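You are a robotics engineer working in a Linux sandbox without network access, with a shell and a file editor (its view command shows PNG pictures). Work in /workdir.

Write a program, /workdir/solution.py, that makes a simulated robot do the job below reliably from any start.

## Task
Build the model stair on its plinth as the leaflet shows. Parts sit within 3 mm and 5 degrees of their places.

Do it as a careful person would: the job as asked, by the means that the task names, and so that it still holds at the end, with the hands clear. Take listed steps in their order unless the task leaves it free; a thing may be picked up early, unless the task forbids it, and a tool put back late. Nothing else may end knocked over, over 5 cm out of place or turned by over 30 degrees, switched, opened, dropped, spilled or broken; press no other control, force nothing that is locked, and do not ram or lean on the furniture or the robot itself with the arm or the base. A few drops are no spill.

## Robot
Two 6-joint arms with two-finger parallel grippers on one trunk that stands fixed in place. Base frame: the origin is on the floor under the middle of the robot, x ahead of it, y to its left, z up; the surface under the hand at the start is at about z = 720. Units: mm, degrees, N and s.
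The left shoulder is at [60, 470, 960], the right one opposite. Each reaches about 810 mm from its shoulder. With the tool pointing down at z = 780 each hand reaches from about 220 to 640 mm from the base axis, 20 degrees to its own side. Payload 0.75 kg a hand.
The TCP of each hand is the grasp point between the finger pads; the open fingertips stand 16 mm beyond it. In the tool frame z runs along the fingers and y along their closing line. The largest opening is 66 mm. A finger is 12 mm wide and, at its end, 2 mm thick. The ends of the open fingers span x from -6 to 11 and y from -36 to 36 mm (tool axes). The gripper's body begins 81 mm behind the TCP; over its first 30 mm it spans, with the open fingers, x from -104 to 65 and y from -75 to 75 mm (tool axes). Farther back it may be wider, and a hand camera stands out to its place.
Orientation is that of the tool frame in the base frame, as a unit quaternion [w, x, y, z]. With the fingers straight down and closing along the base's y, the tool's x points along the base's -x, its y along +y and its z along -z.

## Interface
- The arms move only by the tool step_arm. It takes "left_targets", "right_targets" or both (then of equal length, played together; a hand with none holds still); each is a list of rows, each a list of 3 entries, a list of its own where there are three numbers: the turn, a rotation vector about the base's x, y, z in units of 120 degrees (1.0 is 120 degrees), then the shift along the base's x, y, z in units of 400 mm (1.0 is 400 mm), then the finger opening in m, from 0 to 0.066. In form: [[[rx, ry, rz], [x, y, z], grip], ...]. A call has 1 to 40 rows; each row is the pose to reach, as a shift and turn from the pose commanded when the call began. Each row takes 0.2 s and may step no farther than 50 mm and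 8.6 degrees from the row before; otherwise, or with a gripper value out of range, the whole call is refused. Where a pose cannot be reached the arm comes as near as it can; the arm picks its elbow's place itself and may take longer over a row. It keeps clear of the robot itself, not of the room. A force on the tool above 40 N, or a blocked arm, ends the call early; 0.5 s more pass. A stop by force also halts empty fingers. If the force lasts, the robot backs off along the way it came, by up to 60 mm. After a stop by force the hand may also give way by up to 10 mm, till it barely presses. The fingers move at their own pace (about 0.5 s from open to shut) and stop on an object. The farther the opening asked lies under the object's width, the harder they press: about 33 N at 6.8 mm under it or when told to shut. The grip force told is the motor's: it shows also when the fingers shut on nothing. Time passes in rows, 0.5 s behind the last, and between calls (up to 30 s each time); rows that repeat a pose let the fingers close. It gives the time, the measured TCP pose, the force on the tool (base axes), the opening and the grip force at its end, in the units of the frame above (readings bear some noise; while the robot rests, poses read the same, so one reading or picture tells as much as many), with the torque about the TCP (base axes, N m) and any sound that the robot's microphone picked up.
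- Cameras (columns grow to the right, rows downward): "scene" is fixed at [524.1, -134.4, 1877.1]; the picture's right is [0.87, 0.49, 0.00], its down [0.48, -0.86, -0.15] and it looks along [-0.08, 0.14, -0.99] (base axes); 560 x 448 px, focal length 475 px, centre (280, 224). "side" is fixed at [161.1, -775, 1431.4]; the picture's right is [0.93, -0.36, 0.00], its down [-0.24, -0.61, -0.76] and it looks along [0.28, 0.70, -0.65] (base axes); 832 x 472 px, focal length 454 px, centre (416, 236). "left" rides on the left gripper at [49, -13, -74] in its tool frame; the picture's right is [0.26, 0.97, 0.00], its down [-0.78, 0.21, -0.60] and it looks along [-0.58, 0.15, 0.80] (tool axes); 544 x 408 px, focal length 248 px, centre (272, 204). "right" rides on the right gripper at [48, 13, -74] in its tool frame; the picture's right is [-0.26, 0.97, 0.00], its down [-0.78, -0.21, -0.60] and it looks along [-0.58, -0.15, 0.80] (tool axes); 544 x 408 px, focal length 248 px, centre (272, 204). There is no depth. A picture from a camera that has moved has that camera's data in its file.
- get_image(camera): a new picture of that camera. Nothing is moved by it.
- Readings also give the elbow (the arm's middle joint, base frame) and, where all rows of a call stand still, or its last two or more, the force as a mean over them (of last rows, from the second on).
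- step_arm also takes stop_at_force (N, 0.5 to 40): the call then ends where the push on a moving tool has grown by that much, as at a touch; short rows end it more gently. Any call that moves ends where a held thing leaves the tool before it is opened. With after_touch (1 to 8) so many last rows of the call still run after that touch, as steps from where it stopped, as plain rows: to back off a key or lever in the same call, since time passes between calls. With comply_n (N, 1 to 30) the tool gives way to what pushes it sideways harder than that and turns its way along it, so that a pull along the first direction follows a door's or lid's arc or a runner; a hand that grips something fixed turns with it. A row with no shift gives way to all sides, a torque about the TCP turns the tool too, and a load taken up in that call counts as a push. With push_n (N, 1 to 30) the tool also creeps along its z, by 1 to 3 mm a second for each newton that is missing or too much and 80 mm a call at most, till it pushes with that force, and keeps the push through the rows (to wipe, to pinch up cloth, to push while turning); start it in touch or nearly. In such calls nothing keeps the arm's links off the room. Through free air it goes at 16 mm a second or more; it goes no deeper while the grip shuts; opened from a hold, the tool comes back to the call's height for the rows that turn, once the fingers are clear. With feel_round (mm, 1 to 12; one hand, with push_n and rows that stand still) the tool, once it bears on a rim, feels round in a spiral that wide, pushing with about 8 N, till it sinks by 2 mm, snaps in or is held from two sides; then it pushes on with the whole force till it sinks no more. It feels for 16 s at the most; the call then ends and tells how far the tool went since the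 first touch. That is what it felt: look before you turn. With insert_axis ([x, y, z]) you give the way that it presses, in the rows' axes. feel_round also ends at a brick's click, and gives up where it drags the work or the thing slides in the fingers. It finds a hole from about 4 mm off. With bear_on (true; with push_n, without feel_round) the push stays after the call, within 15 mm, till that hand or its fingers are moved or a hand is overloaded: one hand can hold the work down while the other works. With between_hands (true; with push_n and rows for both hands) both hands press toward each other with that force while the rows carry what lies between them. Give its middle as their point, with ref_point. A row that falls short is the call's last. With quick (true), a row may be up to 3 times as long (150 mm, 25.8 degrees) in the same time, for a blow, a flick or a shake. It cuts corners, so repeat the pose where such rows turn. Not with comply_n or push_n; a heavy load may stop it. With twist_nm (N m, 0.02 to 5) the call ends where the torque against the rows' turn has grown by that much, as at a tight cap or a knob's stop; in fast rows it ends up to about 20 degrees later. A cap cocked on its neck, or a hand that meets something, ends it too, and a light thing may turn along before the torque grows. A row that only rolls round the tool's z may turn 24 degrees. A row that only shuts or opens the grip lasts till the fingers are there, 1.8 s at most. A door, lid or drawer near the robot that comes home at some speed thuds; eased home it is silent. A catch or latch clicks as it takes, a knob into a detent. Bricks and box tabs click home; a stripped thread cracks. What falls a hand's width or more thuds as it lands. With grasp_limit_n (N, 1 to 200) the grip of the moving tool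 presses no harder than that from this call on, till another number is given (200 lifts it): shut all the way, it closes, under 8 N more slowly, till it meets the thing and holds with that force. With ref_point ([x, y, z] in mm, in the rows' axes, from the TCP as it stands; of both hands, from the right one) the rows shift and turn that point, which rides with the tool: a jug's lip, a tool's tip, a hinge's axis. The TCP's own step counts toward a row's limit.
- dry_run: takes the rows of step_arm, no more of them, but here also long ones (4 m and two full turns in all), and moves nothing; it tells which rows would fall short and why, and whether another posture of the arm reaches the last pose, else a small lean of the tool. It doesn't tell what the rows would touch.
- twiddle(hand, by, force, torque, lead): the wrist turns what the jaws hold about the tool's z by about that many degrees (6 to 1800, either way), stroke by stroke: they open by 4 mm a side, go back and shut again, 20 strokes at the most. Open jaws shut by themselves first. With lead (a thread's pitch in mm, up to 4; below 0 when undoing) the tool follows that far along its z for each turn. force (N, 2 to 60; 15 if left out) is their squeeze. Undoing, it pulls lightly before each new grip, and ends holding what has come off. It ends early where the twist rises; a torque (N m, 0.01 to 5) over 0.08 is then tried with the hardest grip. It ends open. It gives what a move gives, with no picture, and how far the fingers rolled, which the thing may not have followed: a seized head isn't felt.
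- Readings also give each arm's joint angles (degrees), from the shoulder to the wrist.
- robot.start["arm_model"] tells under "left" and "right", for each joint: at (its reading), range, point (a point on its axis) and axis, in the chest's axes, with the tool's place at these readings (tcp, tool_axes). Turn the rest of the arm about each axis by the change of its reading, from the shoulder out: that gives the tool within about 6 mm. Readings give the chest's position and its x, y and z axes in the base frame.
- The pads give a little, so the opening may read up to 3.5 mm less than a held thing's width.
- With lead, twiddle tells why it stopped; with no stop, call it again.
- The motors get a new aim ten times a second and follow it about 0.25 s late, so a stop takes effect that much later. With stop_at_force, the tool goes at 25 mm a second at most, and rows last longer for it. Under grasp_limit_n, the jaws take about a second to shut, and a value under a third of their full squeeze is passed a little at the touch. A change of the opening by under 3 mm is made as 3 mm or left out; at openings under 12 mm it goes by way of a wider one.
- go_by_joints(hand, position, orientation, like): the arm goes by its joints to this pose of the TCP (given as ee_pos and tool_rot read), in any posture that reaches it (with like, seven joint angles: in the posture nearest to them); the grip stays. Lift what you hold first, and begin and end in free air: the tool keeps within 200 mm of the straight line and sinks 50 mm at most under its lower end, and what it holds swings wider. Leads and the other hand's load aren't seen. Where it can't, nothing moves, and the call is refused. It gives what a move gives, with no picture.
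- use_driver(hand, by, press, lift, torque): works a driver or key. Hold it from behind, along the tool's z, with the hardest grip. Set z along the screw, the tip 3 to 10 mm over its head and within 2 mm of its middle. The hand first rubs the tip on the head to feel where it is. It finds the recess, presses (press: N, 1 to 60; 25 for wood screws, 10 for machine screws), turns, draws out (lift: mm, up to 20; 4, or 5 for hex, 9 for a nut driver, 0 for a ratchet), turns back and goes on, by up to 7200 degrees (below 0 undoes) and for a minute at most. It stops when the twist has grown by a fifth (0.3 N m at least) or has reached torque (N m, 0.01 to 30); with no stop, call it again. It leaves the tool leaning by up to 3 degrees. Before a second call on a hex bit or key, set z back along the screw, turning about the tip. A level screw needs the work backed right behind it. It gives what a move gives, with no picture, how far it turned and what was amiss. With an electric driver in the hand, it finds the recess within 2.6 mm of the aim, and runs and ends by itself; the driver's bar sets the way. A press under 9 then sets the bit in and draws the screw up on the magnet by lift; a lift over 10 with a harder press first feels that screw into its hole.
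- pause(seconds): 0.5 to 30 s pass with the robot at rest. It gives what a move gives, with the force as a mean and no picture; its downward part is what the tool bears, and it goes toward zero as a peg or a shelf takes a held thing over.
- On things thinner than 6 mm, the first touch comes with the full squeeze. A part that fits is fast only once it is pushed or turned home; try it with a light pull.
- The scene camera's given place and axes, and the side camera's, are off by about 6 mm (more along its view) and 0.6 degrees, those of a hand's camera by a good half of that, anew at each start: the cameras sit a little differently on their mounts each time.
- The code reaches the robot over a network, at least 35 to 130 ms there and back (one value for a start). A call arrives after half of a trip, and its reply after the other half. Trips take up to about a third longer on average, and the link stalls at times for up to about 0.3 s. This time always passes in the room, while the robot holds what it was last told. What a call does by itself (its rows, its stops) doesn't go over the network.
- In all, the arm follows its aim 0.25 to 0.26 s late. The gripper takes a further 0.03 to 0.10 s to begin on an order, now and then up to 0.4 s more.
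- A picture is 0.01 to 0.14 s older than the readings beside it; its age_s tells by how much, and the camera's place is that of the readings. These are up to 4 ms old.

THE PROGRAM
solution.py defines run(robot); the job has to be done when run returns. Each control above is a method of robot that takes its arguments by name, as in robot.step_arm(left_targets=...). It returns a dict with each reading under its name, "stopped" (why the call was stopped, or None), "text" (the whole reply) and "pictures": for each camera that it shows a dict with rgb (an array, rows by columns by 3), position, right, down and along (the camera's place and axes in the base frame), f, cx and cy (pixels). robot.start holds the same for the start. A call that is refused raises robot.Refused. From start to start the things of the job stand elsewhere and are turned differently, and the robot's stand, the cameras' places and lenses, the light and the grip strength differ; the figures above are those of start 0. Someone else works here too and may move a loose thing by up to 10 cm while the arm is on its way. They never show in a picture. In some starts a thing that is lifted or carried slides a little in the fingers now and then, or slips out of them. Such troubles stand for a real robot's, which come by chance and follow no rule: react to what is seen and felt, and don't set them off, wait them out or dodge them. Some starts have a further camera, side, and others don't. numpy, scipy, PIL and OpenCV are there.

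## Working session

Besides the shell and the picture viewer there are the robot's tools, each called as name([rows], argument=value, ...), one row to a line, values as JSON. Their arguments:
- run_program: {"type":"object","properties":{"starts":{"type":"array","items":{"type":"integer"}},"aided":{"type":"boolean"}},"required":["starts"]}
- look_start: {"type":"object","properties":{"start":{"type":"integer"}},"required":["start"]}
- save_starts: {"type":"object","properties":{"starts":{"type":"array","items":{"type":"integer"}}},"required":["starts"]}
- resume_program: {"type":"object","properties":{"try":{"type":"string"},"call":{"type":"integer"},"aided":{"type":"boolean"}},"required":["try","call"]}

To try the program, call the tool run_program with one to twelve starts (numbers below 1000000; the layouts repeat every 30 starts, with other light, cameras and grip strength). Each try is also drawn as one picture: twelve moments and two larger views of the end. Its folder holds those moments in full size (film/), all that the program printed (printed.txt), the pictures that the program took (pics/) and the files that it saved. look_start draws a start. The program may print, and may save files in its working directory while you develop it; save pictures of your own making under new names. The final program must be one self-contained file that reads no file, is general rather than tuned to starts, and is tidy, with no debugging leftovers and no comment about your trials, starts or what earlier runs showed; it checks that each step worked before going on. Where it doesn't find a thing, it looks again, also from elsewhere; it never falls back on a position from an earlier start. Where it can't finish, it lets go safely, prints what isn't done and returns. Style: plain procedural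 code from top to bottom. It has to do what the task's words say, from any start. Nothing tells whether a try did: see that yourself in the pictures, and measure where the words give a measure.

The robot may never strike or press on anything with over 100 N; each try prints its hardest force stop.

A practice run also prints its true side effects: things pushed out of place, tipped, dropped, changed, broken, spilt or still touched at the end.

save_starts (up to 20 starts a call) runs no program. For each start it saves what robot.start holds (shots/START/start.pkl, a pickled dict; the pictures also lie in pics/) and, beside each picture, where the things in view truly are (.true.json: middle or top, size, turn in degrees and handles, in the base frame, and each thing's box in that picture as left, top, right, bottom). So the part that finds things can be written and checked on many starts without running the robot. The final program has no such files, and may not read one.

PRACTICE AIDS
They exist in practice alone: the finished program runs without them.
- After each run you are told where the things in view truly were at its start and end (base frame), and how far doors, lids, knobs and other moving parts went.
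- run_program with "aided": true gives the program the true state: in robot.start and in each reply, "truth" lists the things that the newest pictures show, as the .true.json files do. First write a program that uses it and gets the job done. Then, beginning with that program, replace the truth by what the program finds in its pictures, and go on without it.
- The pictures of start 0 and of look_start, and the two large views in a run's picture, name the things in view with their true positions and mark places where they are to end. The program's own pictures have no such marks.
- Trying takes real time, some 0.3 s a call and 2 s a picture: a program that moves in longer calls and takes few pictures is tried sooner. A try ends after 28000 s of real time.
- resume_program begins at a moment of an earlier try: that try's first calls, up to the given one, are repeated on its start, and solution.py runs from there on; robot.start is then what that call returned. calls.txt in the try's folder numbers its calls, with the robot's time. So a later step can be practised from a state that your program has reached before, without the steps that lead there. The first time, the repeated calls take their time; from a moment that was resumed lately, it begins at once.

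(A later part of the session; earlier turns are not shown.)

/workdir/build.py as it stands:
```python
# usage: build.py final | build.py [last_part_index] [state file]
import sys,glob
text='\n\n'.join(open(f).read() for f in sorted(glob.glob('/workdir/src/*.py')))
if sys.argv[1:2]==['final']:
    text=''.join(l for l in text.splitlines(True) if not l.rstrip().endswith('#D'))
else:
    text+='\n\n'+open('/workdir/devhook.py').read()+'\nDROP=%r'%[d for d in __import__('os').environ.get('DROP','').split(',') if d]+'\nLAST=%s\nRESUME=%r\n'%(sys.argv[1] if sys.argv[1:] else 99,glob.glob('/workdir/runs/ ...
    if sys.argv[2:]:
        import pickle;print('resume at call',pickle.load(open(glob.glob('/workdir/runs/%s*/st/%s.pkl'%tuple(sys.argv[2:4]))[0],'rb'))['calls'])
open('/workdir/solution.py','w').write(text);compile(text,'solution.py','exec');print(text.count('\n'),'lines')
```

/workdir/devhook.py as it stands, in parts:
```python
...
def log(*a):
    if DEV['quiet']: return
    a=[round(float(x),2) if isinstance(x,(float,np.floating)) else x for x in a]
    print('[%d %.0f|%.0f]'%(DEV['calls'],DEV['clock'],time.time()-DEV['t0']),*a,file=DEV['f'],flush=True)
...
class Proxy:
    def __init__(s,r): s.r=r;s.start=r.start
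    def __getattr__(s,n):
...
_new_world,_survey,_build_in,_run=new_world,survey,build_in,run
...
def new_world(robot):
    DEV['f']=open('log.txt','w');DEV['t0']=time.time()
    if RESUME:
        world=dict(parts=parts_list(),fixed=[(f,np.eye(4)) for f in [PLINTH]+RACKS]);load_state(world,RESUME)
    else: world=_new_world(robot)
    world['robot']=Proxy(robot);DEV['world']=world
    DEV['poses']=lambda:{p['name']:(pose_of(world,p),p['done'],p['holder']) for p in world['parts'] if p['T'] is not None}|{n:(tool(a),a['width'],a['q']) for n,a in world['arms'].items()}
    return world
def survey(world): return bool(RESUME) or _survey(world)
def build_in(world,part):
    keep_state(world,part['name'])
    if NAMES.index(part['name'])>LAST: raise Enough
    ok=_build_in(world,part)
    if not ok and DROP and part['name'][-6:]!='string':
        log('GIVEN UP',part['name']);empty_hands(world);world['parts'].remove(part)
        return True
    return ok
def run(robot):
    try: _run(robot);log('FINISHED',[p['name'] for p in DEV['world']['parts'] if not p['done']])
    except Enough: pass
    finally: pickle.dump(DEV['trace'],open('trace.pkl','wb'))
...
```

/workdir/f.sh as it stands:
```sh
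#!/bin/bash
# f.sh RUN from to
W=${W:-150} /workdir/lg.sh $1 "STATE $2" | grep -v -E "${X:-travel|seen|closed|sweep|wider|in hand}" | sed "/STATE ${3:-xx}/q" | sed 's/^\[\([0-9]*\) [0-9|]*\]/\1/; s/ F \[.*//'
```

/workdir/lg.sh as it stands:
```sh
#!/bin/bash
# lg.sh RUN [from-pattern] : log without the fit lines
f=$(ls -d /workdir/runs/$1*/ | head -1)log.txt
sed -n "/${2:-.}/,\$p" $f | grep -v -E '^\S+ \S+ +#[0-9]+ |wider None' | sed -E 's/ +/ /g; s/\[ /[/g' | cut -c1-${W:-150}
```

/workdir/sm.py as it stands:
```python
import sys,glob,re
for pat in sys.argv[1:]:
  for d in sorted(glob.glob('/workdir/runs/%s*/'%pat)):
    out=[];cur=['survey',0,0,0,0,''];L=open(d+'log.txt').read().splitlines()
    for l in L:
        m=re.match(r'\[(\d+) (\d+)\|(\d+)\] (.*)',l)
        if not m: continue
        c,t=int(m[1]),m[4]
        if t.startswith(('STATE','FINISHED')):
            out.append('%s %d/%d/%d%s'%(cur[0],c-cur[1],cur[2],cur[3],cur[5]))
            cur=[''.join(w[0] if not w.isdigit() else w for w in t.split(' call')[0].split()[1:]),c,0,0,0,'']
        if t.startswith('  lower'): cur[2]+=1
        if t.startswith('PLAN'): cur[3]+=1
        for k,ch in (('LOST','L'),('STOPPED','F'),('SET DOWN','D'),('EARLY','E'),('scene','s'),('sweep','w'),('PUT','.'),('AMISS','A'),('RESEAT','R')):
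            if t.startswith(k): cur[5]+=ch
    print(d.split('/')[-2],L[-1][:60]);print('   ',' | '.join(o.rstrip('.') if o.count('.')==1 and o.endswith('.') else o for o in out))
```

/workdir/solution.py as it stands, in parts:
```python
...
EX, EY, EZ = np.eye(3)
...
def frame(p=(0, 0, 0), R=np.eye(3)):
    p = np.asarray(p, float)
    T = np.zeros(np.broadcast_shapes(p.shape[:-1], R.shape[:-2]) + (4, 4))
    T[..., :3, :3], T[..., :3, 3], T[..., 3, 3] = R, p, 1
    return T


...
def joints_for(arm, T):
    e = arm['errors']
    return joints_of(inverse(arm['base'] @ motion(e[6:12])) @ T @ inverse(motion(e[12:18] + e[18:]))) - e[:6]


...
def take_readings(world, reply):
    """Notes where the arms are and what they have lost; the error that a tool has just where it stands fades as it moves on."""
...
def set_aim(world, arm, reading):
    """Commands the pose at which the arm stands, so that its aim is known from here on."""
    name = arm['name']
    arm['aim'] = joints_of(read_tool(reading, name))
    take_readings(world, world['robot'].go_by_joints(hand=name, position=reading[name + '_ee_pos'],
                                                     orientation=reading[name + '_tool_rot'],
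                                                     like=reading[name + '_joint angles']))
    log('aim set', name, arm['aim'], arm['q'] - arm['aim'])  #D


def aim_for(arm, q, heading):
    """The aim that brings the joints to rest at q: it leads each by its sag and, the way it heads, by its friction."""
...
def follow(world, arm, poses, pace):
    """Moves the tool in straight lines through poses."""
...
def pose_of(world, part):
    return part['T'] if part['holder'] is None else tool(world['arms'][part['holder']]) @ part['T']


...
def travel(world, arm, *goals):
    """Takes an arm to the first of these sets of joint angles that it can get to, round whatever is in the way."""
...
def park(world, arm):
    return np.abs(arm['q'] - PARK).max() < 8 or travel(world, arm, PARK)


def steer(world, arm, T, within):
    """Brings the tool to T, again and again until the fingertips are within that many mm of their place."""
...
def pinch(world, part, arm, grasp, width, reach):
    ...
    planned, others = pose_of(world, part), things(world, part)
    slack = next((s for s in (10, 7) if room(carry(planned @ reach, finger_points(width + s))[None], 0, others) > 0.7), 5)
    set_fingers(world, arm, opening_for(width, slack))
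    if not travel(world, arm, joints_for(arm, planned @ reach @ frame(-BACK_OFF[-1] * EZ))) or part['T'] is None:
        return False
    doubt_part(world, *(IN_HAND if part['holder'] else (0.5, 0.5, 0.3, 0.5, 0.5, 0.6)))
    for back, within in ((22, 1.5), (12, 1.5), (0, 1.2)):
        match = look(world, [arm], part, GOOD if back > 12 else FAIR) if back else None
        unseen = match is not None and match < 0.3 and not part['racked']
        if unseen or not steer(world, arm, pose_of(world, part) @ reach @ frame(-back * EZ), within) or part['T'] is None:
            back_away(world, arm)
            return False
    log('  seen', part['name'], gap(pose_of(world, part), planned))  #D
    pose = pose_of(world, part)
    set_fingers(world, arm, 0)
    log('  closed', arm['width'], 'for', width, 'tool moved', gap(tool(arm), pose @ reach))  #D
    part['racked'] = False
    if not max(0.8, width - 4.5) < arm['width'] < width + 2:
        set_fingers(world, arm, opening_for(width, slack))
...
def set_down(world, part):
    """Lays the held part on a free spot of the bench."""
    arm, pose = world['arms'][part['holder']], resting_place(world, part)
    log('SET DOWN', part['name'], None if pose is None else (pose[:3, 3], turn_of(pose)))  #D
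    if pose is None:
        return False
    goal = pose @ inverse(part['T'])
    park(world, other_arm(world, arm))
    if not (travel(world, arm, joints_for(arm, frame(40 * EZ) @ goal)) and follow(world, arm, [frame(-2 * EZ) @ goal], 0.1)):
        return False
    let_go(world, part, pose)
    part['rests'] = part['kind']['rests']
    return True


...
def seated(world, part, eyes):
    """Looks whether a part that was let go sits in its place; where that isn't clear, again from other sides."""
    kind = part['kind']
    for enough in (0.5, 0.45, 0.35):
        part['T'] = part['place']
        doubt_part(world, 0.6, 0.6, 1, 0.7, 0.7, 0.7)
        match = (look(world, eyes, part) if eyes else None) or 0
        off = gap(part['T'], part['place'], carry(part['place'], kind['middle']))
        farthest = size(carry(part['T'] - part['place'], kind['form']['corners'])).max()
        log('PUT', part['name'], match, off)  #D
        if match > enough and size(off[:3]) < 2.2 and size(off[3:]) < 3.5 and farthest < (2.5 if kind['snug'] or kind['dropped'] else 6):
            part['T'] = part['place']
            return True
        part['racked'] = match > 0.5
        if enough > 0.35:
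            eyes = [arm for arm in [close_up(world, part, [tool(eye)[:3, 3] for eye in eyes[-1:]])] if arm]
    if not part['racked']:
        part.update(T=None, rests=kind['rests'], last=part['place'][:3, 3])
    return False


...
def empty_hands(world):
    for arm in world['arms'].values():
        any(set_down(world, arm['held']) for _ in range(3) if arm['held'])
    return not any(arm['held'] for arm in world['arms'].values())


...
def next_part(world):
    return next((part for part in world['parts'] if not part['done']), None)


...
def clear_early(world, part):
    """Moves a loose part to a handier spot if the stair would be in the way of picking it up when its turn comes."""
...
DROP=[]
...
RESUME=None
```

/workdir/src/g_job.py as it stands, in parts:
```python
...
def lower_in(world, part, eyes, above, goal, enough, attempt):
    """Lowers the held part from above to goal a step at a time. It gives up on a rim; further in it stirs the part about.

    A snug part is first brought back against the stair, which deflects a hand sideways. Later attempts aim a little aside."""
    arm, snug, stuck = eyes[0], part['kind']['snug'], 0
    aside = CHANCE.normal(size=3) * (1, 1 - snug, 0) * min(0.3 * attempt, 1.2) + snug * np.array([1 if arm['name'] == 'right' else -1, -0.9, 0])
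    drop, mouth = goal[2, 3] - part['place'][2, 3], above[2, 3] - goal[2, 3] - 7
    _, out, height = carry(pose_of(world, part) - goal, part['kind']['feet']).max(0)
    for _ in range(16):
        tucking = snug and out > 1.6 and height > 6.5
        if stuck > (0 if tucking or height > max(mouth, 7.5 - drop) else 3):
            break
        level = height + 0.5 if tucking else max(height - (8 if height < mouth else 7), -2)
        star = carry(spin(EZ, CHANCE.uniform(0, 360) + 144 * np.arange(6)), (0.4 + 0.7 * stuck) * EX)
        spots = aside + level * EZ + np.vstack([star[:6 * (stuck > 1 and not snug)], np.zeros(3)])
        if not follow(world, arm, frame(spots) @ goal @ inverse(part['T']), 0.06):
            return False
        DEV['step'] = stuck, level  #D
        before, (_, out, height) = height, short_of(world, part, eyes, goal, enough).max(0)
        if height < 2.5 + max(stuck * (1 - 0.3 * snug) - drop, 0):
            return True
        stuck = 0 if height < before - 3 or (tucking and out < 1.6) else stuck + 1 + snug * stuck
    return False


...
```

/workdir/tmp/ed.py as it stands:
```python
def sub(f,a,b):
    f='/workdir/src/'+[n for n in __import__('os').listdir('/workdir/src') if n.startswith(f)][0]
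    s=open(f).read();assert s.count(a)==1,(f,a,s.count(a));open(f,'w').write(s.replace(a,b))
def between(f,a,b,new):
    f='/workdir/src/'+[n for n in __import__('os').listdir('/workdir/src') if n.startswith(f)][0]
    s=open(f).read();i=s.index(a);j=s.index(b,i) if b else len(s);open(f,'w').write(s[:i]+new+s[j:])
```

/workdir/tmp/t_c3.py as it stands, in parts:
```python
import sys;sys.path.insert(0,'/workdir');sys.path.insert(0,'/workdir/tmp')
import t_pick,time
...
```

```bash
cd /workdir; python3 sm.py 040; grep -h "PUT \(upper\|lower\|tall\|handrail\)" runs/040*/log.txt | sed 's/  */ /g; s/^\[[^]]*\]//' | cut -c1-90; ls runs/040_start27/film | tr '\n' ' '
```

```text
040_start27 [908 1772|1197] FINISHED []
    survey 43/0/0ED | ps 38/3/2 | bs 47/4/2 | r1 45/5/2 | r2 39/4/2 | r3 39/3/2 | r4 40/3/2 | t1 49/1/3 | t2 55/2/3 | t3 55/3/3 | t4 60/4/3 | sp 53/3/3 | tp 37/3/2 | s1 37/3/2 | s2 38/4/2 | s3 35/3/2 | s4 36/3/2 | h 89/6/4.. | lc 36/1/2 | uc 37/2/2
040_start51 [823 1558|1060] FINISHED []
    survey 24/0/0 | ps 34/2/2 | bs 29/1/2 | r1 43/5/2 | r2 42/5/2 | r3 40/4/2 | r4 39/4/2 | t1 34/1/2 | t2 64/1/4 | t3 49/1/3 | t4 55/2/3 | sp 57/3/3 | tp 36/3/2 | s1 41/4/2 | s2 41/4/2 | s3 36/3/2 | s4 37/3/2 | h 49/6/2 | lc 38/2/2 | uc 35/1/2
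040_start52 [1000 2021|1283] FINISHED []
    survey 25/0/0 | ps 35/3/2 | bs 33/2/2 | r1 43/5/2 | r2 40/4/2 | r3 37/3/2 | r4 62/4/3 | t1 63/1/4 | t2 55/2/3 | t3 58/3/3 | t4 51/2/3 | sp 55/4/3 | tp 38/3/2 | s1 106/3/8D | s2 37/3/2 | s3 36/3/2 | s4 42/4/2 | h 91/6/5 | lc 56/2/3.. | uc 37/1/2..
040_start53 [1221 2099|1401] FINISHED []
    survey 24/0/0 | ps 35/2/2 | bs 35/2/2 | r1 44/5/2 | r2 42/5/2 | r3 62/5/3 | r4 66/5/3 | t1 61/5/3 | t2 113/17/3 | t3 58/2/3 | t4 54/2/3 | sp 62/3/3 | tp 63/6/2 | s1 42/4/2 | s2 48/4/2 | s3 37/3/2 | s4 49/4/2 | h 70/6/3 | lc 42/3/2 | uc 214/21/5....
040_start55 [1079 1945|1231] FINISHED []
    survey 28/0/0 | ps 56/6/2 | bs 127/11/4 | r1 45/4/2 | r2 45/5/2 | r3 43/5/2 | r4 79/8/3 | t1 50/6/2 | t2 44/5/2 | t3 95/6/5 | t4 58/1/3.. | sp 57/3/3 | tp 39/3/2 | s1 59/3/3 | s2 44/4/2 | s3 40/4/2 | s4 36/3/2 | h 50/6/2 | lc 38/2/2 | uc 46/4/2
040_start58 [867 1625|1093] FINISHED []
    survey 24/0/0 | ps 32/2/2 | bs 32/2/2 | r1 43/5/2 | r2 44/5/2 | r3 41/4/2 | r4 63/4/3 | t1 49/1/3 | t2 59/3/3 | t3 51/2/3 | t4 50/2/3 | sp 53/6/2 | tp 35/3/2 | s1 38/3/2 | s2 38/4/2 | s3 37/3/2 | s4 41/3/2 | h 55/7/2 | lc 36/1/2 | uc 46/2/2
 PUT tall post 0.75 [ 0.29 0.4 -0.92 0.05 -0.04 0.39]
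 PUT handrail 0.69 [ 0.19 -0.61 0.28 0.05 3.22 -2.53]
 PUT handrail 0.6 [ 0.05 0.17 0.14 0.13 -0.06 0.21]
 PUT lower cap 0.69 [-0.23 -0.04 0.02 0.01 0.17 -0.01]
 PUT upper cap 0.6 [-0.46 0.03 -0.34 -0.04 -0.05 0. ]
 PUT tall post 0.74 [-0.06 0.17 -0.32 -0.17 -0.03 0. ]
 PUT handrail 0.65 [-0.09 0.26 0.3 0.1 0.32 0.12]
 PUT lower cap 0.73 [ 0.19 -0.06 -0.07 0.01 -0.02 0.18]
 PUT upper cap 0.64 [ 0.29 -0.08 0.19 -0.04 -0.07 -0.03]
 PUT tall post 0.59 [ 0.04 0.21 0.13 -0.36 -0.11 0.36]
 PUT handrail 0.65 [ 0.22 0.08 0.35 -0.09 0.12 -0.06]
 PUT lower cap 0.48 [ 0. -0.17 -0.4 0.02 -0. 0.1 ]
 PUT lower cap 0.65 [-0.36 -0.07 -0.05 -0.03 -0. -0.02]
 PUT upper cap 0.44 [ 0.07 0.42 0.6 0.12 -0.05 -0.01]
 PUT upper cap 0.68 [-0.03 0.23 -0.25 -0.04 0.02 0.13]
 PUT tall post 0.69 [ 0.04 -0.17 -0.32 -0.27 -0.07 0.8 ]
 PUT handrail 0.64 [ 0.16 0.16 0.57 -0.1 -0.18 -0.03]
 PUT lower cap 0.64 [ 0.2 0.45 0.37 -0. 0.1 0.07]
 PUT upper cap 0.69 [ 0.49 -0.17 1.98 -11.38 0.5 2.67]
 PUT upper cap 0.42 [0. 0. 0. 0. 0. 0.]
 PUT upper cap 0.67 [ -0.31 7.18 0.7 -10.38 1.37 -4.57]
 PUT upper cap 0.66 [ 0.2 -1.58 0.33 -0.31 -0.27 0.33]
 PUT tall post 0.77 [ 0.27 -0.1 0.43 -0.07 -0.13 0.47]
 PUT handrail 0.7 [0.08 0.4 0.63 0.17 0.09 0.14]
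 PUT lower cap 0.67 [ 0.28 -0.18 0.07 -0.05 0.02 -0.04]
 PUT upper cap 0.55 [ 0.01 -0.55 -0.05 -0.06 -0.14 -1.16]
 PUT tall post 0.71 [-0.06 0.07 -0.85 0.04 -0.04 0.21]
 PUT handrail 0.62 [-0.07 -0.14 0.18 0.15 -0.13 0.2 ]
 PUT lower cap 0.7 [-0.35 0.26 -0.15 -0.01 -0.05 0.03]
 PUT upper cap 0.55 [ 1.28 -0.66 -0.52 0.1 -0.11 0.08]
00_0s.png 01_49s.png 02_102s.png 03_186s.png 04_258s.png 05_427s.png 06_606s.png 07_879s.png 08_1031s.png 09_1280s.png 10_1505s.png 11_1772s.png 
```

View /workdir/runs/040_start53/film.png

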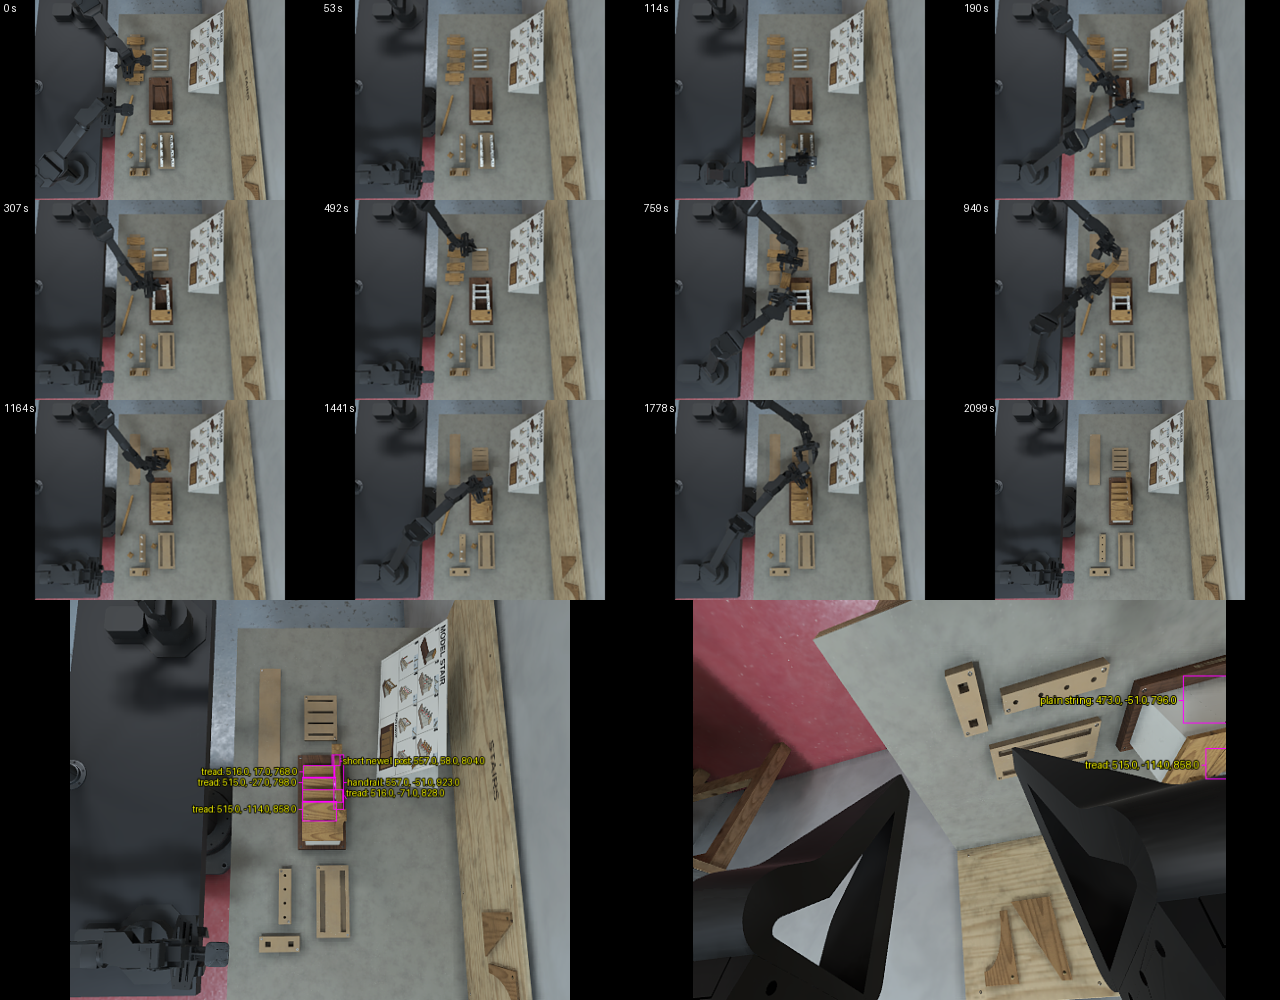

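```bash
cd /workdir; X="travel|wider|posts|seen|closed|in hand" ./f.sh 040_start53 "upper cap" | grep -v '#' | sed 's/  */ /g' | cut -c1-120
```

```text
1007 STATE upper cap call 1007
1011 inspect V7 upper cap [0.62 0.62 0.59 0.57 0.57 0.35] [0. -0. 143.] [-180. -334. 16.] TRUE None
1011 PLAN upper cap 0 0 4.02 right at [1. 0. 23.] dir [0.6 0.1 -0.8] cl [0. -1. 0.]
1022 PLAN upper cap 0.12 0 0.02 right at [1. 0. 23.] dir [0.6 0.1 -0.8] cl [0. -1. -0.]
1027 at 0.56 [1.44 0.94 34.39 -0.95 0.75 0.11]
1030 at 0.63 [0.57 -0.77 16.8 -0.26 -0.24 -0.27]
1034 lower 0 4.84 0.59 h 6.57 off [0.85 1.7 6.48 0.09 -0.44 0.02]
1037 lower 0 -0.43 0.65 h 6.4 off [2.19 1.69 6.21 0.16 -0.96 0.04]
1040 lower 1 -0.6 0.62 h 5.99 off [2.42 1.58 5.81 -0.06 -1.09 0.47]
1043 lower 2 -1.01 0.66 h 5.66 off [1.59 0.24 5.43 -0.03 -1.39 0.36]
1046 lower 3 -1.34 0.65 h 5.36 off [0.24 0.12 5.31 -0.52 -0.81 0.32]
1051 PUT upper cap 0.69 [0.49 -0.17 1.98 -11.38 0.5 2.67]
1055 PUT upper cap 0.42 [0. 0. 0. 0. 0. 0.]
1057 PUT upper cap 0.67 [-0.31 7.18 0.7 -10.38 1.37 -4.57]
1059 PLAN upper cap 1.12 0 0.43 right at [0. -0. 5.] dir [-0. 1. -0.2] cl [1. 0. 0.]
1073 PLAN upper cap 1.25 0 0.08 right at [0. 0. 7.] dir [-0. 1. -0.2] cl [1. -0. -0.]
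1077 at 0.63 [0.54 -0.08 36.86 -0.91 -0.43 -0.45]
1080 at 0.67 [-0.01 0.04 17.96 -0.2 -0.06 0.13]
1084 lower 0 3.86 0.65 h 7.57 off [-0.79 0.9 7.47 0.44 -0.13 -0.09]
1087 lower 0 0.57 0.67 h 7.67 off [-0.47 0.98 7.51 0.45 -0.47 -0.05]
1090 at 0.62 [-2.12 0.34 19.24 -0.2 0.25 -0.04]
1093 at 0.68 [-0.85 -1.49 16.65 -0.01 0.1 0.02]
1097 lower 0 0.82 0.68 h 8.0 off [0.59 0.58 7.84 0.62 -0.3 -0.23]
1100 at 0.67 [-0.61 0.39 20.36 -0.09 -0.1 -0.08]
1103 at 0.68 [0.24 0.64 19.53 0.22 -0.38 -0.07]
1107 lower 0 0.95 0.65 h 7.92 off [0.74 2.2 7.77 0.51 -0.33 0.12]
1110 at 0.69 [0.16 -1.01 19.8 -0.14 -0.16 0.13]
1113 at 0.68 [0.44 -0.85 18.39 0.01 -0.28 0.14]
1117 lower 0 3.22 0.67 h 7.88 off [-1.09 0.88 7.75 0.48 -0.26 -0.06]
1120 at 0.7 [-0.34 0.72 19.92 -0.06 -0.53 0.1 ]
1123 at 0.67 [0.25 0.59 16.07 -0.06 -0.09 -0.03]
1127 lower 0 4.18 0.63 h 7.92 off [0.37 2.02 7.92 0.12 0.08 -0.28]
1130 lower 0 0.92 0.69 h 8.26 off [0.78 2.64 8.02 0.9 -0.45 0.04]
1133 at 0.67 [-0.58 -0.15 18.8 -0.08 -0.22 0.14]
1136 at 0.68 [-0.02 -0.38 17.4 -0.07 -0.15 -0.12]
1140 lower 0 3.33 0.64 h 7.82 off [-0.04 1.7 7.74 0.38 -0.08 -0.12]
1144 PLAN upper cap 2.25 0 0.09 right at [0. 0. 7.] dir [-0. 1. -0.1] cl [1. 0. -0.]
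1149 at 0.66 [1.68 0.22 32.56 0.6 -0.04 -0.34]
1152 at 0.64 [-1.24 -0.54 17.63 -0.13 0.06 -0.01]
1156 lower 0 2.98 0.6 h 7.92 off [1.27 0.36 7.76 0.55 -0.39 -0.11]
1159 at 0.65 [-0.07 -0.05 19.56 -0.04 -0.2 -0.02]
1162 at 0.65 [0.06 -0.15 17.94 -0.1 -0.15 0.03]
1166 lower 0 2.38 0.65 h 7.85 off [0.31 0.13 7.71 0.52 -0.3 -0.34]
1169 at 0.65 [-0.33 -0.06 20.62 -0.06 -0.22 -0.13]
1172 at 0.66 [0.54 0.23 19.25 0.1 -0.25 -0.21]
1176 lower 0 4.38 0.64 h 7.72 off [1.29 3.41 7.62 0.62 0.05 -0.3 ]
1179 lower 0 0.72 0.64 h 7.83 off [0.42 3.27 7.65 0.97 -0.08 -0.18]
1182 at 0.64 [-1.11 1.23 20.21 -0.24 0.09 -0.04]
1185 at 0.63 [-0.5 0.77 18.47 -0.07 -0.09 0.06]
1189 lower 0 1.58 0.6 h 7.74 off [0.05 -0.02 7.59 0.79 -0.1 -0.16]
1192 at 0.65 [-0.49 -0.41 22.21 -0.18 -0.26 0.16]
1195 at 0.64 [1.96 0.22 16.5 -0. 0.34 -0.21]
1199 lower 0 3.19 0.63 h 7.86 off [1.3 1.22 7.75 0.52 -0.12 -0.17]
1202 at 0.64 [-0.44 -0.48 22.7 -0.02 -0.75 0.13]
1205 at 0.63 [-0.04 0.1 17.43 -0.12 -0.1 0.16]
1209 lower 0 3.23 0.6 h 2.69 off [0.49 -2.23 2.68 0.11 0.16 0.03]
1212 lower 0 -2 0.63 h 0.61 off [0.33 -0.95 0.53 0.42 -0.04 0.1 ]
1217 PUT upper cap 0.66 [0.2 -1.58 0.33 -0.31 -0.27 0.33]
1221 FINISHED []
```

```bash
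cd /workdir; for d in runs/03[4-7]* runs/040*; do for c in "lower cap:upper cap" "upper cap:xx"; do sed -n "/STATE ${c%:*}/,/STATE ${c#*:}/p" $d/log.txt | grep -E "  lower |PUT .* cap" | sed -E 's/.*lower [0-9]+ [-0-9.]+ [0-9.]+ h ([-0-9.]+) off \[ *([-0-9.]+) +([-0-9.]+).*/\1 \2 \3/; s/.*PUT [a-z]+ cap [0-9.]+ \[ *([-0-9.]+) +([-0-9.]+) +([-0-9.]+).*/P \1 \2 \3/' | head -7 | awk -v n="${d#runs/0}${c:0:1}" 'BEGIN{printf "%s ",n} $1=="P"{printf "P(%.1f,%.1f,%.1f) ",$2,$3,$4;next} {printf "%.1f(%.1f,%.1f) ",$1,$2,$3} END{print ""}'; done; done | sed 's/_start/:/' | awk 'NF>1'
```

```text
34:0l 1.0(-0.2,-0.2) P(-0.0,-0.4,-0.6) 
34:0u 2.1(0.1,-0.5) P(-0.1,0.1,0.2) 
34:11l 0.5(-0.7,0.1) P(-0.5,-0.1,0.2) 
34:11u 5.5(0.2,-0.5) 0.1(0.5,-0.5) P(0.3,-0.2,0.1) 
34:14l 7.4(0.7,-1.3) 7.4(0.8,-1.6) 7.4(0.9,-1.6) 7.7(0.5,-3.0) 7.3(0.3,-0.7) 7.5(1.2,-0.9) 7.6(1.8,-1.0) 
34:4l 1.1(-0.4,-0.7) P(-0.4,-0.4,-0.3) 
34:4u 6.9(0.4,-0.7) 6.1(2.2,0.4) 1.6(0.5,-1.1) P(0.1,0.0,-0.0) 
34:7l 1.6(0.5,-1.1) P(0.1,-0.3,-0.1) 
34:7u 1.9(0.2,-0.4) P(0.4,-0.2,-0.3) 
35:10l 4.2(-0.4,-0.8) 0.6(0.9,-0.1) P(0.1,0.0,-0.2) 
35:2l 1.8(0.1,-1.6) P(-0.0,-0.4,-0.2) 
35:2u 0.5(1.0,0.5) P(-0.0,-0.1,0.2) 
35:8l 0.4(-0.4,0.2) P(-0.2,0.1,-0.3) 
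35:8u 1.9(-0.1,-0.1) P(0.1,-0.1,0.1) P(-0.1,-0.3,0.1) 
35:9l 0.6(0.8,-0.2) P(-0.0,0.1,0.1) 
35:9u 0.2(-0.5,0.5) P(-0.3,0.1,0.1) 
36:13l 7.1(-0.5,0.1) 6.7(2.4,-0.8) 6.4(1.3,-0.7) 5.9(2.2,-0.7) -0.3(-1.3,-0.1) P(-0.2,0.1,-0.3) 
36:13u 2.5(0.8,0.1) P(0.1,-0.3,0.2) 
36:24l 6.1(0.6,3.1) 0.1(1.1,-1.3) P(0.2,-0.3,-0.1) 
36:24u 0.5(-0.3,0.3) P(-0.3,0.2,0.1) 
36:26l 0.1(0.3,0.9) P(0.2,0.4,-0.0) 
36:26u 2.0(-0.5,0.3) P(0.5,-0.0,0.3) 
36:42l 1.5(0.2,0.9) P(-0.0,-0.0,0.2) 
36:42u 1.6(0.5,0.4) P(0.1,-0.1,0.1) 
36:63l 0.4(-1.2,0.7) P(-0.5,-0.1,-0.0) 
36:63u 0.9(-0.3,-0.6) P(-0.2,-0.4,0.6) 
37:17l 3.6(-0.8,0.2) 0.2(0.0,-0.0) P(-0.2,-0.1,-0.2) 
37:17u 4.9(-0.6,-0.0) 0.7(0.8,-0.7) P(-0.1,-0.4,0.1) 
37:19l 3.7(-0.4,-1.1) 0.7(-0.7,-0.4) P(-0.6,-0.3,0.1) 
37:19u 1.2(-0.8,0.5) P(-0.4,0.1,0.2) 
37:20l 5.7(1.2,-1.2) 0.1(0.2,-0.7) P(0.1,-0.2,-0.4) 
37:20u 1.3(0.5,0.2) P(-0.0,0.1,0.2) 
40:27l 0.2(-0.2,0.1) P(-0.2,-0.0,0.0) 
40:27u 4.6(-0.6,0.6) 0.3(-0.2,0.9) P(-0.5,0.0,-0.3) 
40:51l 4.1(0.3,-0.4) -0.0(0.6,-1.0) P(0.2,-0.1,-0.1) 
40:51u 0.6(1.0,0.5) P(0.3,-0.1,0.2) 
40:52l 5.3(-0.3,-0.5) 0.3(-0.5,-0.4) P(0.0,-0.2,-0.4) P(-0.4,-0.1,-0.1) 
40:52u 1.0(-0.1,0.6) P(0.1,0.4,0.6) P(-0.0,0.2,-0.2) 
40:53l 6.8(1.6,1.9) 6.8(1.3,2.5) 1.0(1.0,2.1) P(0.2,0.5,0.4) 
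40:53u 6.6(0.8,1.7) 6.4(2.2,1.7) 6.0(2.4,1.6) 5.7(1.6,0.2) 5.4(0.2,0.1) P(0.5,-0.2,2.0) P(0.0,0.0,0.0) 
40:55l 6.1(-0.5,0.5) 1.9(0.4,0.6) P(0.3,-0.2,0.1) 
40:55u 5.2(0.4,0.2) 5.3(0.1,-0.3) 5.1(-0.4,0.1) -0.2(0.4,-0.8) P(0.0,-0.6,-0.1) 
40:58l 0.7(-0.9,1.7) P(-0.3,0.3,-0.1) 
40:58u 5.3(-0.5,-0.1) 0.8(1.1,0.8) P(1.3,-0.7,-0.5) 
```

```bash
cd /workdir; cat > tmp/e.py <<'EOF'
import sys; sys.path.insert(0,'/workdir/tmp')
from ed import *
sub('g',"height > max(mouth, 7.5 - drop) else 3):","height > mouth + 0.5 else 3):")
EOF
python3 tmp/e.py; X="travel|wider|posts|seen|closed|in hand" ./f.sh 040_start55 "bored string" "riser 1" | grep -v '#' | sed 's/  */ /g; s/\. / /g' | cut -c1-170;  X="travel|wider|posts|seen|closed|in hand| at " ./f.sh 040_start53 "tread 2" "tread 3" | grep -v '#' | sed 's/  */ /g; s/\. / /g' | cut -c1-140
```

```text
84 STATE bored string call 84
84 PLAN bored string 0 0 20.56 right at [0 -14 79.] dir [0 0.5 -0.9] cl [1 0 0.] -> left at [0 -25 15.] dir [0 0.3 0.9] cl [1 0 0.
100 PLAN bored string 0.12 0 20.47 right at [0 -15 80.] dir [0 0.5 -0.9] cl [1 0 0.] -> left at [0 -26 15.] dir [0 -0.8 0.6] cl [1 
116 PLAN bored string 0.25 0 14.63 left at [-0 -26 15.] dir [-0 -0.8 0.6] cl [1 -0 -0.] -> right at [0 -66 117.] dir [0.8 0 -0.6] cl
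133 PLAN bored string 0.38 0 4.66 right at [-0 -66 117.] dir [0.8 -0 -0.6] cl [-0 -1 0.]
139 at 0.81 [-0.33 12.98 46.61 -5.31 0.04 0.41]
142 at 0.83 [-1.27 2.18 28.79 -5.44 0.26 0.44]
146 lower 0 7.07 0.86 h 25.03 off [0.75 0.67 16.84 -5.34 0.73 0.04]
149 lower 0 1.64 0.86 h 21.88 off [0.41 0.56 15.36 -4.24 1.88 -0.53]
152 at 0.84 [0.92 -1.11 30.69 -5.54 0.08 -0.16]
155 at 0.85 [-0.22 -1.26 27.78 -5.59 0.18 0.02]
159 lower 0 7.31 0.84 h 24.78 off [3.09 0.83 17.35 -4.85 -0.27 -0.49]
162 lower 0 2.91 0.86 h 22.02 off [3.22 1.61 15.85 -4.02 0.14 -0.73]
165 at 0.84 [1.06 1.96 37.06 -5.17 -0.27 0.13]
168 at 0.83 [-1.02 -1 28.3 -5.67 0.19 0.02]
172 lower 0 7.4 0.87 h 25.01 off [1.91 1.06 17.46 -4.93 0.33 -0.15]
175 lower 0 2.9 0.85 h 22.02 off [3.82 3.35 15.97 -3.94 -0.09 -0.75]
178 at 0.85 [-0.59 1.09 30.9 -5.21 0.39 0.18]
181 at 0.86 [0.43 0.41 29.7 -5.49 0.03 0 ]
185 lower 0 9.65 0.85 h 29.45 off [1.97 0.82 21.14 -5.42 -0.45 0.07]
188 lower 0 5.82 0.87 h 25.03 off [2.01 1.37 17.45 -4.94 -0.26 -0.28]
191 at 0.85 [-0.18 0.31 30.32 -5.25 0.21 -0.12]
194 at 0.85 [1.04 -0.45 30.8 -5.4 -0.12 -0.19]
198 lower 0 6.83 0.86 h 26.57 off [-1.25 -1.08 18.12 -5.51 1.17 -0.04]
201 lower 0 2.7 0.86 h 19.42 off [0.21 -0.41 10.65 -5.71 0.12 0.16]
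204 lower 0 -2 0.88 h 19.04 off [0.26 -0.51 10.47 -5.59 0.88 0.04]
209 PUT bored string 0.91 [-0.06 0.09 0.26 -0.07 -0.18 -0.04]
211 STATE riser 1 call 211
369 STATE tread 2 call 369
372 inspect V2 tread 2 [0.62 0.62 0.61 0.61 0.24 0.24] [-1 0 -0.] [-158 388 12.] TRUE None
413 lower 0 0 0.72 h 10.16 off [0.21 1.63 9.82 -0.6 -0.27 0.16]
416 lower 0 0 0.71 h 9.22 off [-0.87 -0.06 8.93 -0.74 -0.16 0.31]
419 lower 0 0 0.65 h 12.25 off [0.7 0.27 12.05 -0.11 -0.24 0 ]
422 lower 0 0 0.65 h 12.06 off [0.64 0.28 11.92 -0.07 -0.17 -0.08]
425 lower 0 0 0.65 h 11.6 off [-0.37 0.63 11.16 -0.79 -0.35 0.31]
428 lower 0 0 0.68 h 11.09 off [-0.15 0.95 10.71 -0.53 -0.35 0.22]
431 lower 0 0 0.65 h 11.57 off [-0.97 1.28 11.25 -0.15 -0.39 0.15]
434 lower 0 0 0.69 h 10.65 off [-1.89 1.27 10.64 0.05 0.03 0.14]
444 lower 0 0 0.65 h 10.58 off [-0.3 0.68 10.34 -0.13 -0.29 0.03]
447 lower 0 0 0.71 h 9.6 off [-0.64 0.95 9.64 0.44 -0.08 0.35]
450 lower 0 0 0.62 h 12.22 off [-0.04 1.42 11.96 -0.31 -0.25 0.17]
453 lower 0 0 0.64 h 11.11 off [-0.62 1.16 10.93 -0.2 -0.18 0.09]
456 lower 0 0 0.69 h 9.97 off [-0.95 0.76 10.01 0.21 -0 0.1 ]
459 lower 0 0 0.68 h 10.78 off [0.42 0.92 10.7 -0.03 -0.1 0.09]
462 lower 0 0 0.71 h 10.31 off [-0.71 0.87 10.2 -0.43 -0.02 0.37]
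465 lower 0 0 0.67 h 12.4 off [0.28 0.69 12.17 0.14 -0.35 0.22]
475 lower 0 0 0.68 h 9.19 off [-0.47 -0.2 9 -0.56 0.08 0.01]
480 PUT tread 2 0.67 [-0.26 -0.16 0.06 0.71 -0.05 0 ]
482 STATE tread 3 call 482
```

```bash
cd /workdir; cat > tmp/q1.py <<'EOF'
import re,glob,collections
R=collections.defaultdict(list)
for f in sorted(glob.glob('/workdir/runs/03[4-7]*/log.txt')+glob.glob('/workdir/runs/04*/log.txt')):
    name=None;qs=[]
    for l in open(f):
        m=re.search(r'STATE (.*) call',l)
        if m: name=m[1];qs=[];continue
        if name:
            m=re.search(r'#\d+ \w+ %s n (\d+) q ([\d.]+)'%name,l)
            if m: qs.append(float(m[2]))
            if '  seen' in l:
                R[re.sub(r' \d','',name)].append((min(qs[-2:]) if qs else -1,f.split('/')[3]));name=None
for k,v in R.items(): print(k,len(v),sorted(v)[:5])
EOF
python3 tmp/q1.py
```

```text
plain string 30 [(0.49, '037_start17'), (0.56, '035_start10'), (0.59, '035_start9'), (0.6, '035_start2'), (0.62, '034_start5')]
bored string 28 [(0.48, '035_start2'), (0.51, '035_start8'), (0.51, '040_start55'), (0.53, '034_start7'), (0.53, '035_start12')]
riser 108 [(0.29, '034_start14'), (0.42, '035_start8'), (0.51, '035_start12'), (0.54, '035_start3'), (0.55, '036_start63')]
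tread 105 [(0.57, '040_start52'), (0.65, '040_start52'), (0.65, '040_start53'), (0.66, '034_start7'), (0.66, '040_start53')]
short post 26 [(0.58, '037_start17'), (0.62, '034_start7'), (0.63, '035_start10'), (0.65, '040_start52'), (0.67, '035_start9')]
tall post 26 [(0.45, '036_start63'), (0.54, '035_start10'), (0.56, '035_start9'), (0.63, '034_start7'), (0.63, '037_start19')]
spindle 104 [(-1, '034_start14'), (-1, '034_start14'), (-1, '034_start5'), (-1, '034_start7'), (-1, '036_start13')]
handrail 25 [(0.57, '040_start52'), (0.62, '035_start9'), (0.64, '037_start19'), (0.7, '034_start11'), (0.71, '035_start10')]
lower cap 23 [(0.65, '040_start55'), (0.66, '037_start20'), (0.67, '037_start17'), (0.7, '035_start8'), (0.7, '036_start42')]
upper cap 21 [(0.61, '036_start26'), (0.61, '036_start63'), (0.63, '036_start42'), (0.63, '037_start17'), (0.67, '036_start24')]
```

```bash
cd /workdir; sed -i 's/print(k,len(v),sorted(v)\[:5\])/k=="spindle" and print([(a,b[1:3]+":"+b[9:]) for a,b in sorted(v)[:30]])/' tmp/q1.py; python3 tmp/q1.py; sed -n '/STATE spindle 2/,/seen/p' runs/040_start58/log.txt | cut -c1-140
```

```text
[(-1, '34:14'), (-1, '34:14'), (-1, '34:5'), (-1, '34:7'), (-1, '36:13'), (-1, '36:13'), (0.28, '40:58'), (0.29, '36:24'), (0.3, '35:2'), (0.3, '37:17'), (0.3, '40:51'), (0.31, '35:12'), (0.34, '35:10'), (0.35, '37:20'), (0.36, '34:11'), (0.36, '35:12'), (0.36, '35:9'), (0.37, '40:58'), (0.38, '35:9'), (0.38, '37:19'), (0.38, '37:20'), (0.38, '40:27'), (0.39, '35:2'), (0.4, '34:7'), (0.4, '37:17'), (0.41, '37:20'), (0.42, '40:27'), (0.43, '36:24'), (0.44, '34:0'), (0.44, '34:5')]
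[614 1132|769] STATE spindle 2 call 614
[614 1132|771] PLAN spindle 2 0 0 0.04 right at [-0. -0. 35.] dir [-0.  -0.3 -1. ] cl [ 1. -0.  0.]
[614 1132|771] travel left [  0. -45. 130.   0.  80.   0.] 1 1
[616 1142|774] travel right [ 35.  16. 115. -11.  58. 143.] 1 2
[618 1151|777]    #412 right None n 240 q 0.74 x [-0.08 -0.14  0.13  0.   -0.02  0.01] sd [0.11 0.42 0.27 0.11 0.11 0.09]
[618 1151|777]    wider spindle 2 0.28 0.29 [ 0.17  1.11  0.23 -0.01 -0.16 -0.02]
[618 1151|777]    wider spindle 2 0.28 0.28 [ 0.48  2.02  0.81 -0.32 -0.04 -0.08]
[618 1151|777]    #413 right spindle 2 n 88 q 0.28 x [-0.11  0.17 -0.02 -0.05 -0.1  -0.  ] sd [0.23 0.58 0.43 0.48 0.27 0.61]
[620 1154|779]    #414 right None n 199 q 0.81 x [ 0.02 -0.04 -0.05  0.02  0.01  0.01] sd [0.1  0.46 0.23 0.12 0.12 0.09]
[620 1154|779]    wider spindle 2 0.36 0.36 [-0.05  0.03  0.17  0.61 -0.18 -0.01]
[620 1154|779]    wider spindle 2 0.36 0.37 [-0.41 -0.93 -0.34  2.14 -0.76 -0.07]
[620 1154|779]    #415 right spindle 2 n 96 q 0.36 x [-0.06  0.04  0.02  0.05 -0.02 -0.  ] sd [0.23 0.56 0.39 0.48 0.26 0.61]
[622 1157|780]   seen spindle 2 [0. 0. 0. 0. 0. 0.]
```

```bash
cd /workdir; cat > tmp/e.py <<'EOF'
import sys; sys.path.insert(0,'/workdir/tmp')
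from ed import *
sub('g','''        unseen = match is not None and match < 0.3 and not part['racked']
        if unseen or not steer(world, arm, pose_of(world, part) @ reach @ frame(-back * EZ), within) or part['T'] is None:
''','''        unseen = match is not None and match < (0.15 if part['racked'] else 0.3)
        part['racked'] &= not unseen
        if unseen or not steer(world, arm, pose_of(world, part) @ reach @ frame(-back * EZ), within) or part['T'] is None:
''')
sub('g','''    if not (travel(world, arm, joints_for(arm, frame(40 * EZ) @ goal)) and follow(world, arm, [frame(-2 * EZ) @ goal], 0.1)):
        return False
''','''    there = part['holder'] and travel(world, arm, joints_for(arm, frame(40 * EZ) @ goal))
    if not (there and follow(world, arm, [frame(-2 * EZ) @ goal], 0.1)):
        return False
''')
sub('g',"part['racked'] = match > 0.5","part['racked'] = bool(match > 0.5)")
sub('b','''    take_readings(world, world['robot'].go_by_joints(hand=name, position=reading[name + '_ee_pos'],
                                                     orientation=reading[name + '_tool_rot'],
                                                     like=reading[name + '_joint angles']))
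''','''    try:
        take_readings(world, world['robot'].go_by_joints(hand=name, position=reading[name + '_ee_pos'],
                                                         orientation=reading[name + '_tool_rot'],
                                                         like=reading[name + '_joint angles']))
    except world['robot'].Refused as refusal:
        print(f'The {name} arm stays as it stands: {refusal}')
''')
between('g','def run(robot)',None,'''def build(world):
    """Builds the parts in, in the leaflet's order, going back to any that comes out of its place meanwhile."""
    for part in world['parts'][-3:]:
        clear_early(world, part)
    for _ in range(len(world['parts']) + 6):
        if not (next_part(world) and empty_hands(world) and build_in(world, next_part(world))):
            break


def finish(world):
    empty_hands(world)
    for arm in world['arms'].values():
        park(world, arm)


def run(robot):
    world = new_world(robot)
    for stage in (build, finish) if survey(world) else ():
        try:
            stage(world)
        except robot.Refused as refusal:
            print(f'The robot refused a move: {refusal}')
    missing = [part['name'] for part in world['parts'] if not part['done']]
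    print('Not done: ' + ', '.join(missing) if missing else 'The stair is built.')
''')
s=open('/workdir/devhook.py').read()
s=s.replace("s.r=r;s.start=r.start","s.r=r;s.start=r.start;s.Refused=r.Refused")
s=s.replace("def survey(world): return bool(RESUME) or _survey(world)","""def survey(world):
    ok=bool(RESUME) or _survey(world)
    for p in world['parts']: p['racked']&='UNRACK' not in DROP
    return ok""")
open('/workdir/devhook.py','w').write(s)
EOF
python3 tmp/e.py; python3 build.py final; awk 'length>128{print FILENAME":"FNR": "length}' solution.py | wc -l;  grep -v '#D$' src/*.py | awk -F: '{l=$0; sub(/^[^:]*:/,"",l); if (length(l)>128) print substr($1,5,1)": "l}'; grep -l Refused runs/*/printed.txt runs/*/calls.txt | head; grep -ci refus runs/04*/calls.txt
```

```text
1945 lines
23
c:     return shape(board, holes=[bore(x, y, z, r) for x, y, r in ((-42, -13.3, 2.7), (42, -13.3, 2.7), (42, 0.2, 3.9)) for z in (4, -4)])
d:         best = distinct_best(sum(scan(edges, pivot, trials, blur) for edges in sets), spots_of(few, pivot, trials), 1.5 * blur, count)
e:     """Joint angles that lead to goal and keep a load over the bench, or None; berth (up to 1) is how widely they avoid things."""
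e:         over_bench = True if load is None else inland(carry(T, load.mean(0))) > min(inland(carry(spots, load.mean(0))).min() - 10, 80)
e:         return over_bench & (room_at(arm, q, arm['width'], bodies, load) > np.minimum((tight - 1.5 + 0.22 * berth * far).min(1), 8 + 14 * berth))
e:         for points, radius in ((finger_points(span), 0), (finger_points(opening_for(span, 12)), 0), (PALM_SKINS[other['name']], 8)):
e:         chosen += [np.argsort(costs + CHANCE.uniform(0, 4, count))[:min(200, (costs < np.inf).sum())] for costs in (first, last)]
e:     lengths[:-2, :-2] = np.minimum(lengths, lengths.T)[:-2, :-2] + CHANCE.uniform(0, whim, len(holds)) + [hold[3] for hold in holds]
e:         free = np.minimum(room(skins, 0, [body for body in things(world) if body[0] is not BENCH_TOP], 60), inland(skins).min(1))
e:     cameras = frame(middle) @ spin(EZ, azimuth) @ spin(EY, 180 - slant) @ spin(EZ, roll) @ frame(np.outer(far, -EZ)) @ spin(EX, -20)
e:     around, solid = things(world, part) + arm_bodies(other) + list(more), things(world) + laden_bodies(world, other) + list(more)
e:         hidden = cast(around + hand_bodies(arm['name'], cameras[k] @ inverse(arm['mount']), WIDEST)[:2], eyes[k], points - eyes[k])
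f:     swept = [body for back in (0, BACK_OFF[-1]) for body in arm_bodies(dict(arm, q=joints_for(arm, last @ grasp @ frame(-back * EZ))))]
f:         edges = sight(dict(view, T=base @ camera), world['fixed'], [(p['kind']['form'], p['T']) for p in world['parts'] if p['racked']])
f:     seeds, arms = np.vstack([view['blob'] for view in views]), size(np.cross(kind['inner'] - kind['middle'], np.eye(3)[:, None]))
f:         scores = sum(coloured(view, places) + covered(view, kind['form'], poses) - (places[..., 2] < 0).mean(1) for view in views)
g:     """Looks closely for the part near the pose T; if it has moved or fallen, or may lie another way, from more than one side."""
g:     best = distinct_best(np.array([score for score, _ in found]), carry(np.array([T for _, T in found]), [part['kind']['middle']]), 40, 2)
g:     if giver and not (park(world, arm) and part['holder'] and travel(world, giver, joints_for(giver, pose @ inverse(part['T'])))):
g:     aside = CHANCE.normal(size=3) * (1, 1 - snug, 0) * min(0.3 * attempt, 1.2) + snug * np.array([1 if arm['name'] == 'right' else -1, -0.9, 0])
g:         if match > enough and size(off[:3]) < 2.2 and size(off[3:]) < 3.5 and farthest < (2.5 if kind['snug'] or kind['dropped'] else 6):
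g:     if costs.min() == np.inf or not pinch(world, part, arms[side], kind['grasps'][best], kind['widths'][best], kind['grasps'][best]):
g:     doubted = [part for part in world['parts'] if part['done'] and part is not latest and any(amiss(world, view, part) for view in views)]
runs/004_start0/printed.txt
runs/009_start0/printed.txt
runs/040_start27/calls.txt:0
runs/040_start51/calls.txt:0
runs/040_start52/calls.txt:0
runs/040_start53/calls.txt:0
runs/040_start55/calls.txt:0
runs/040_start58/calls.txt:0
```

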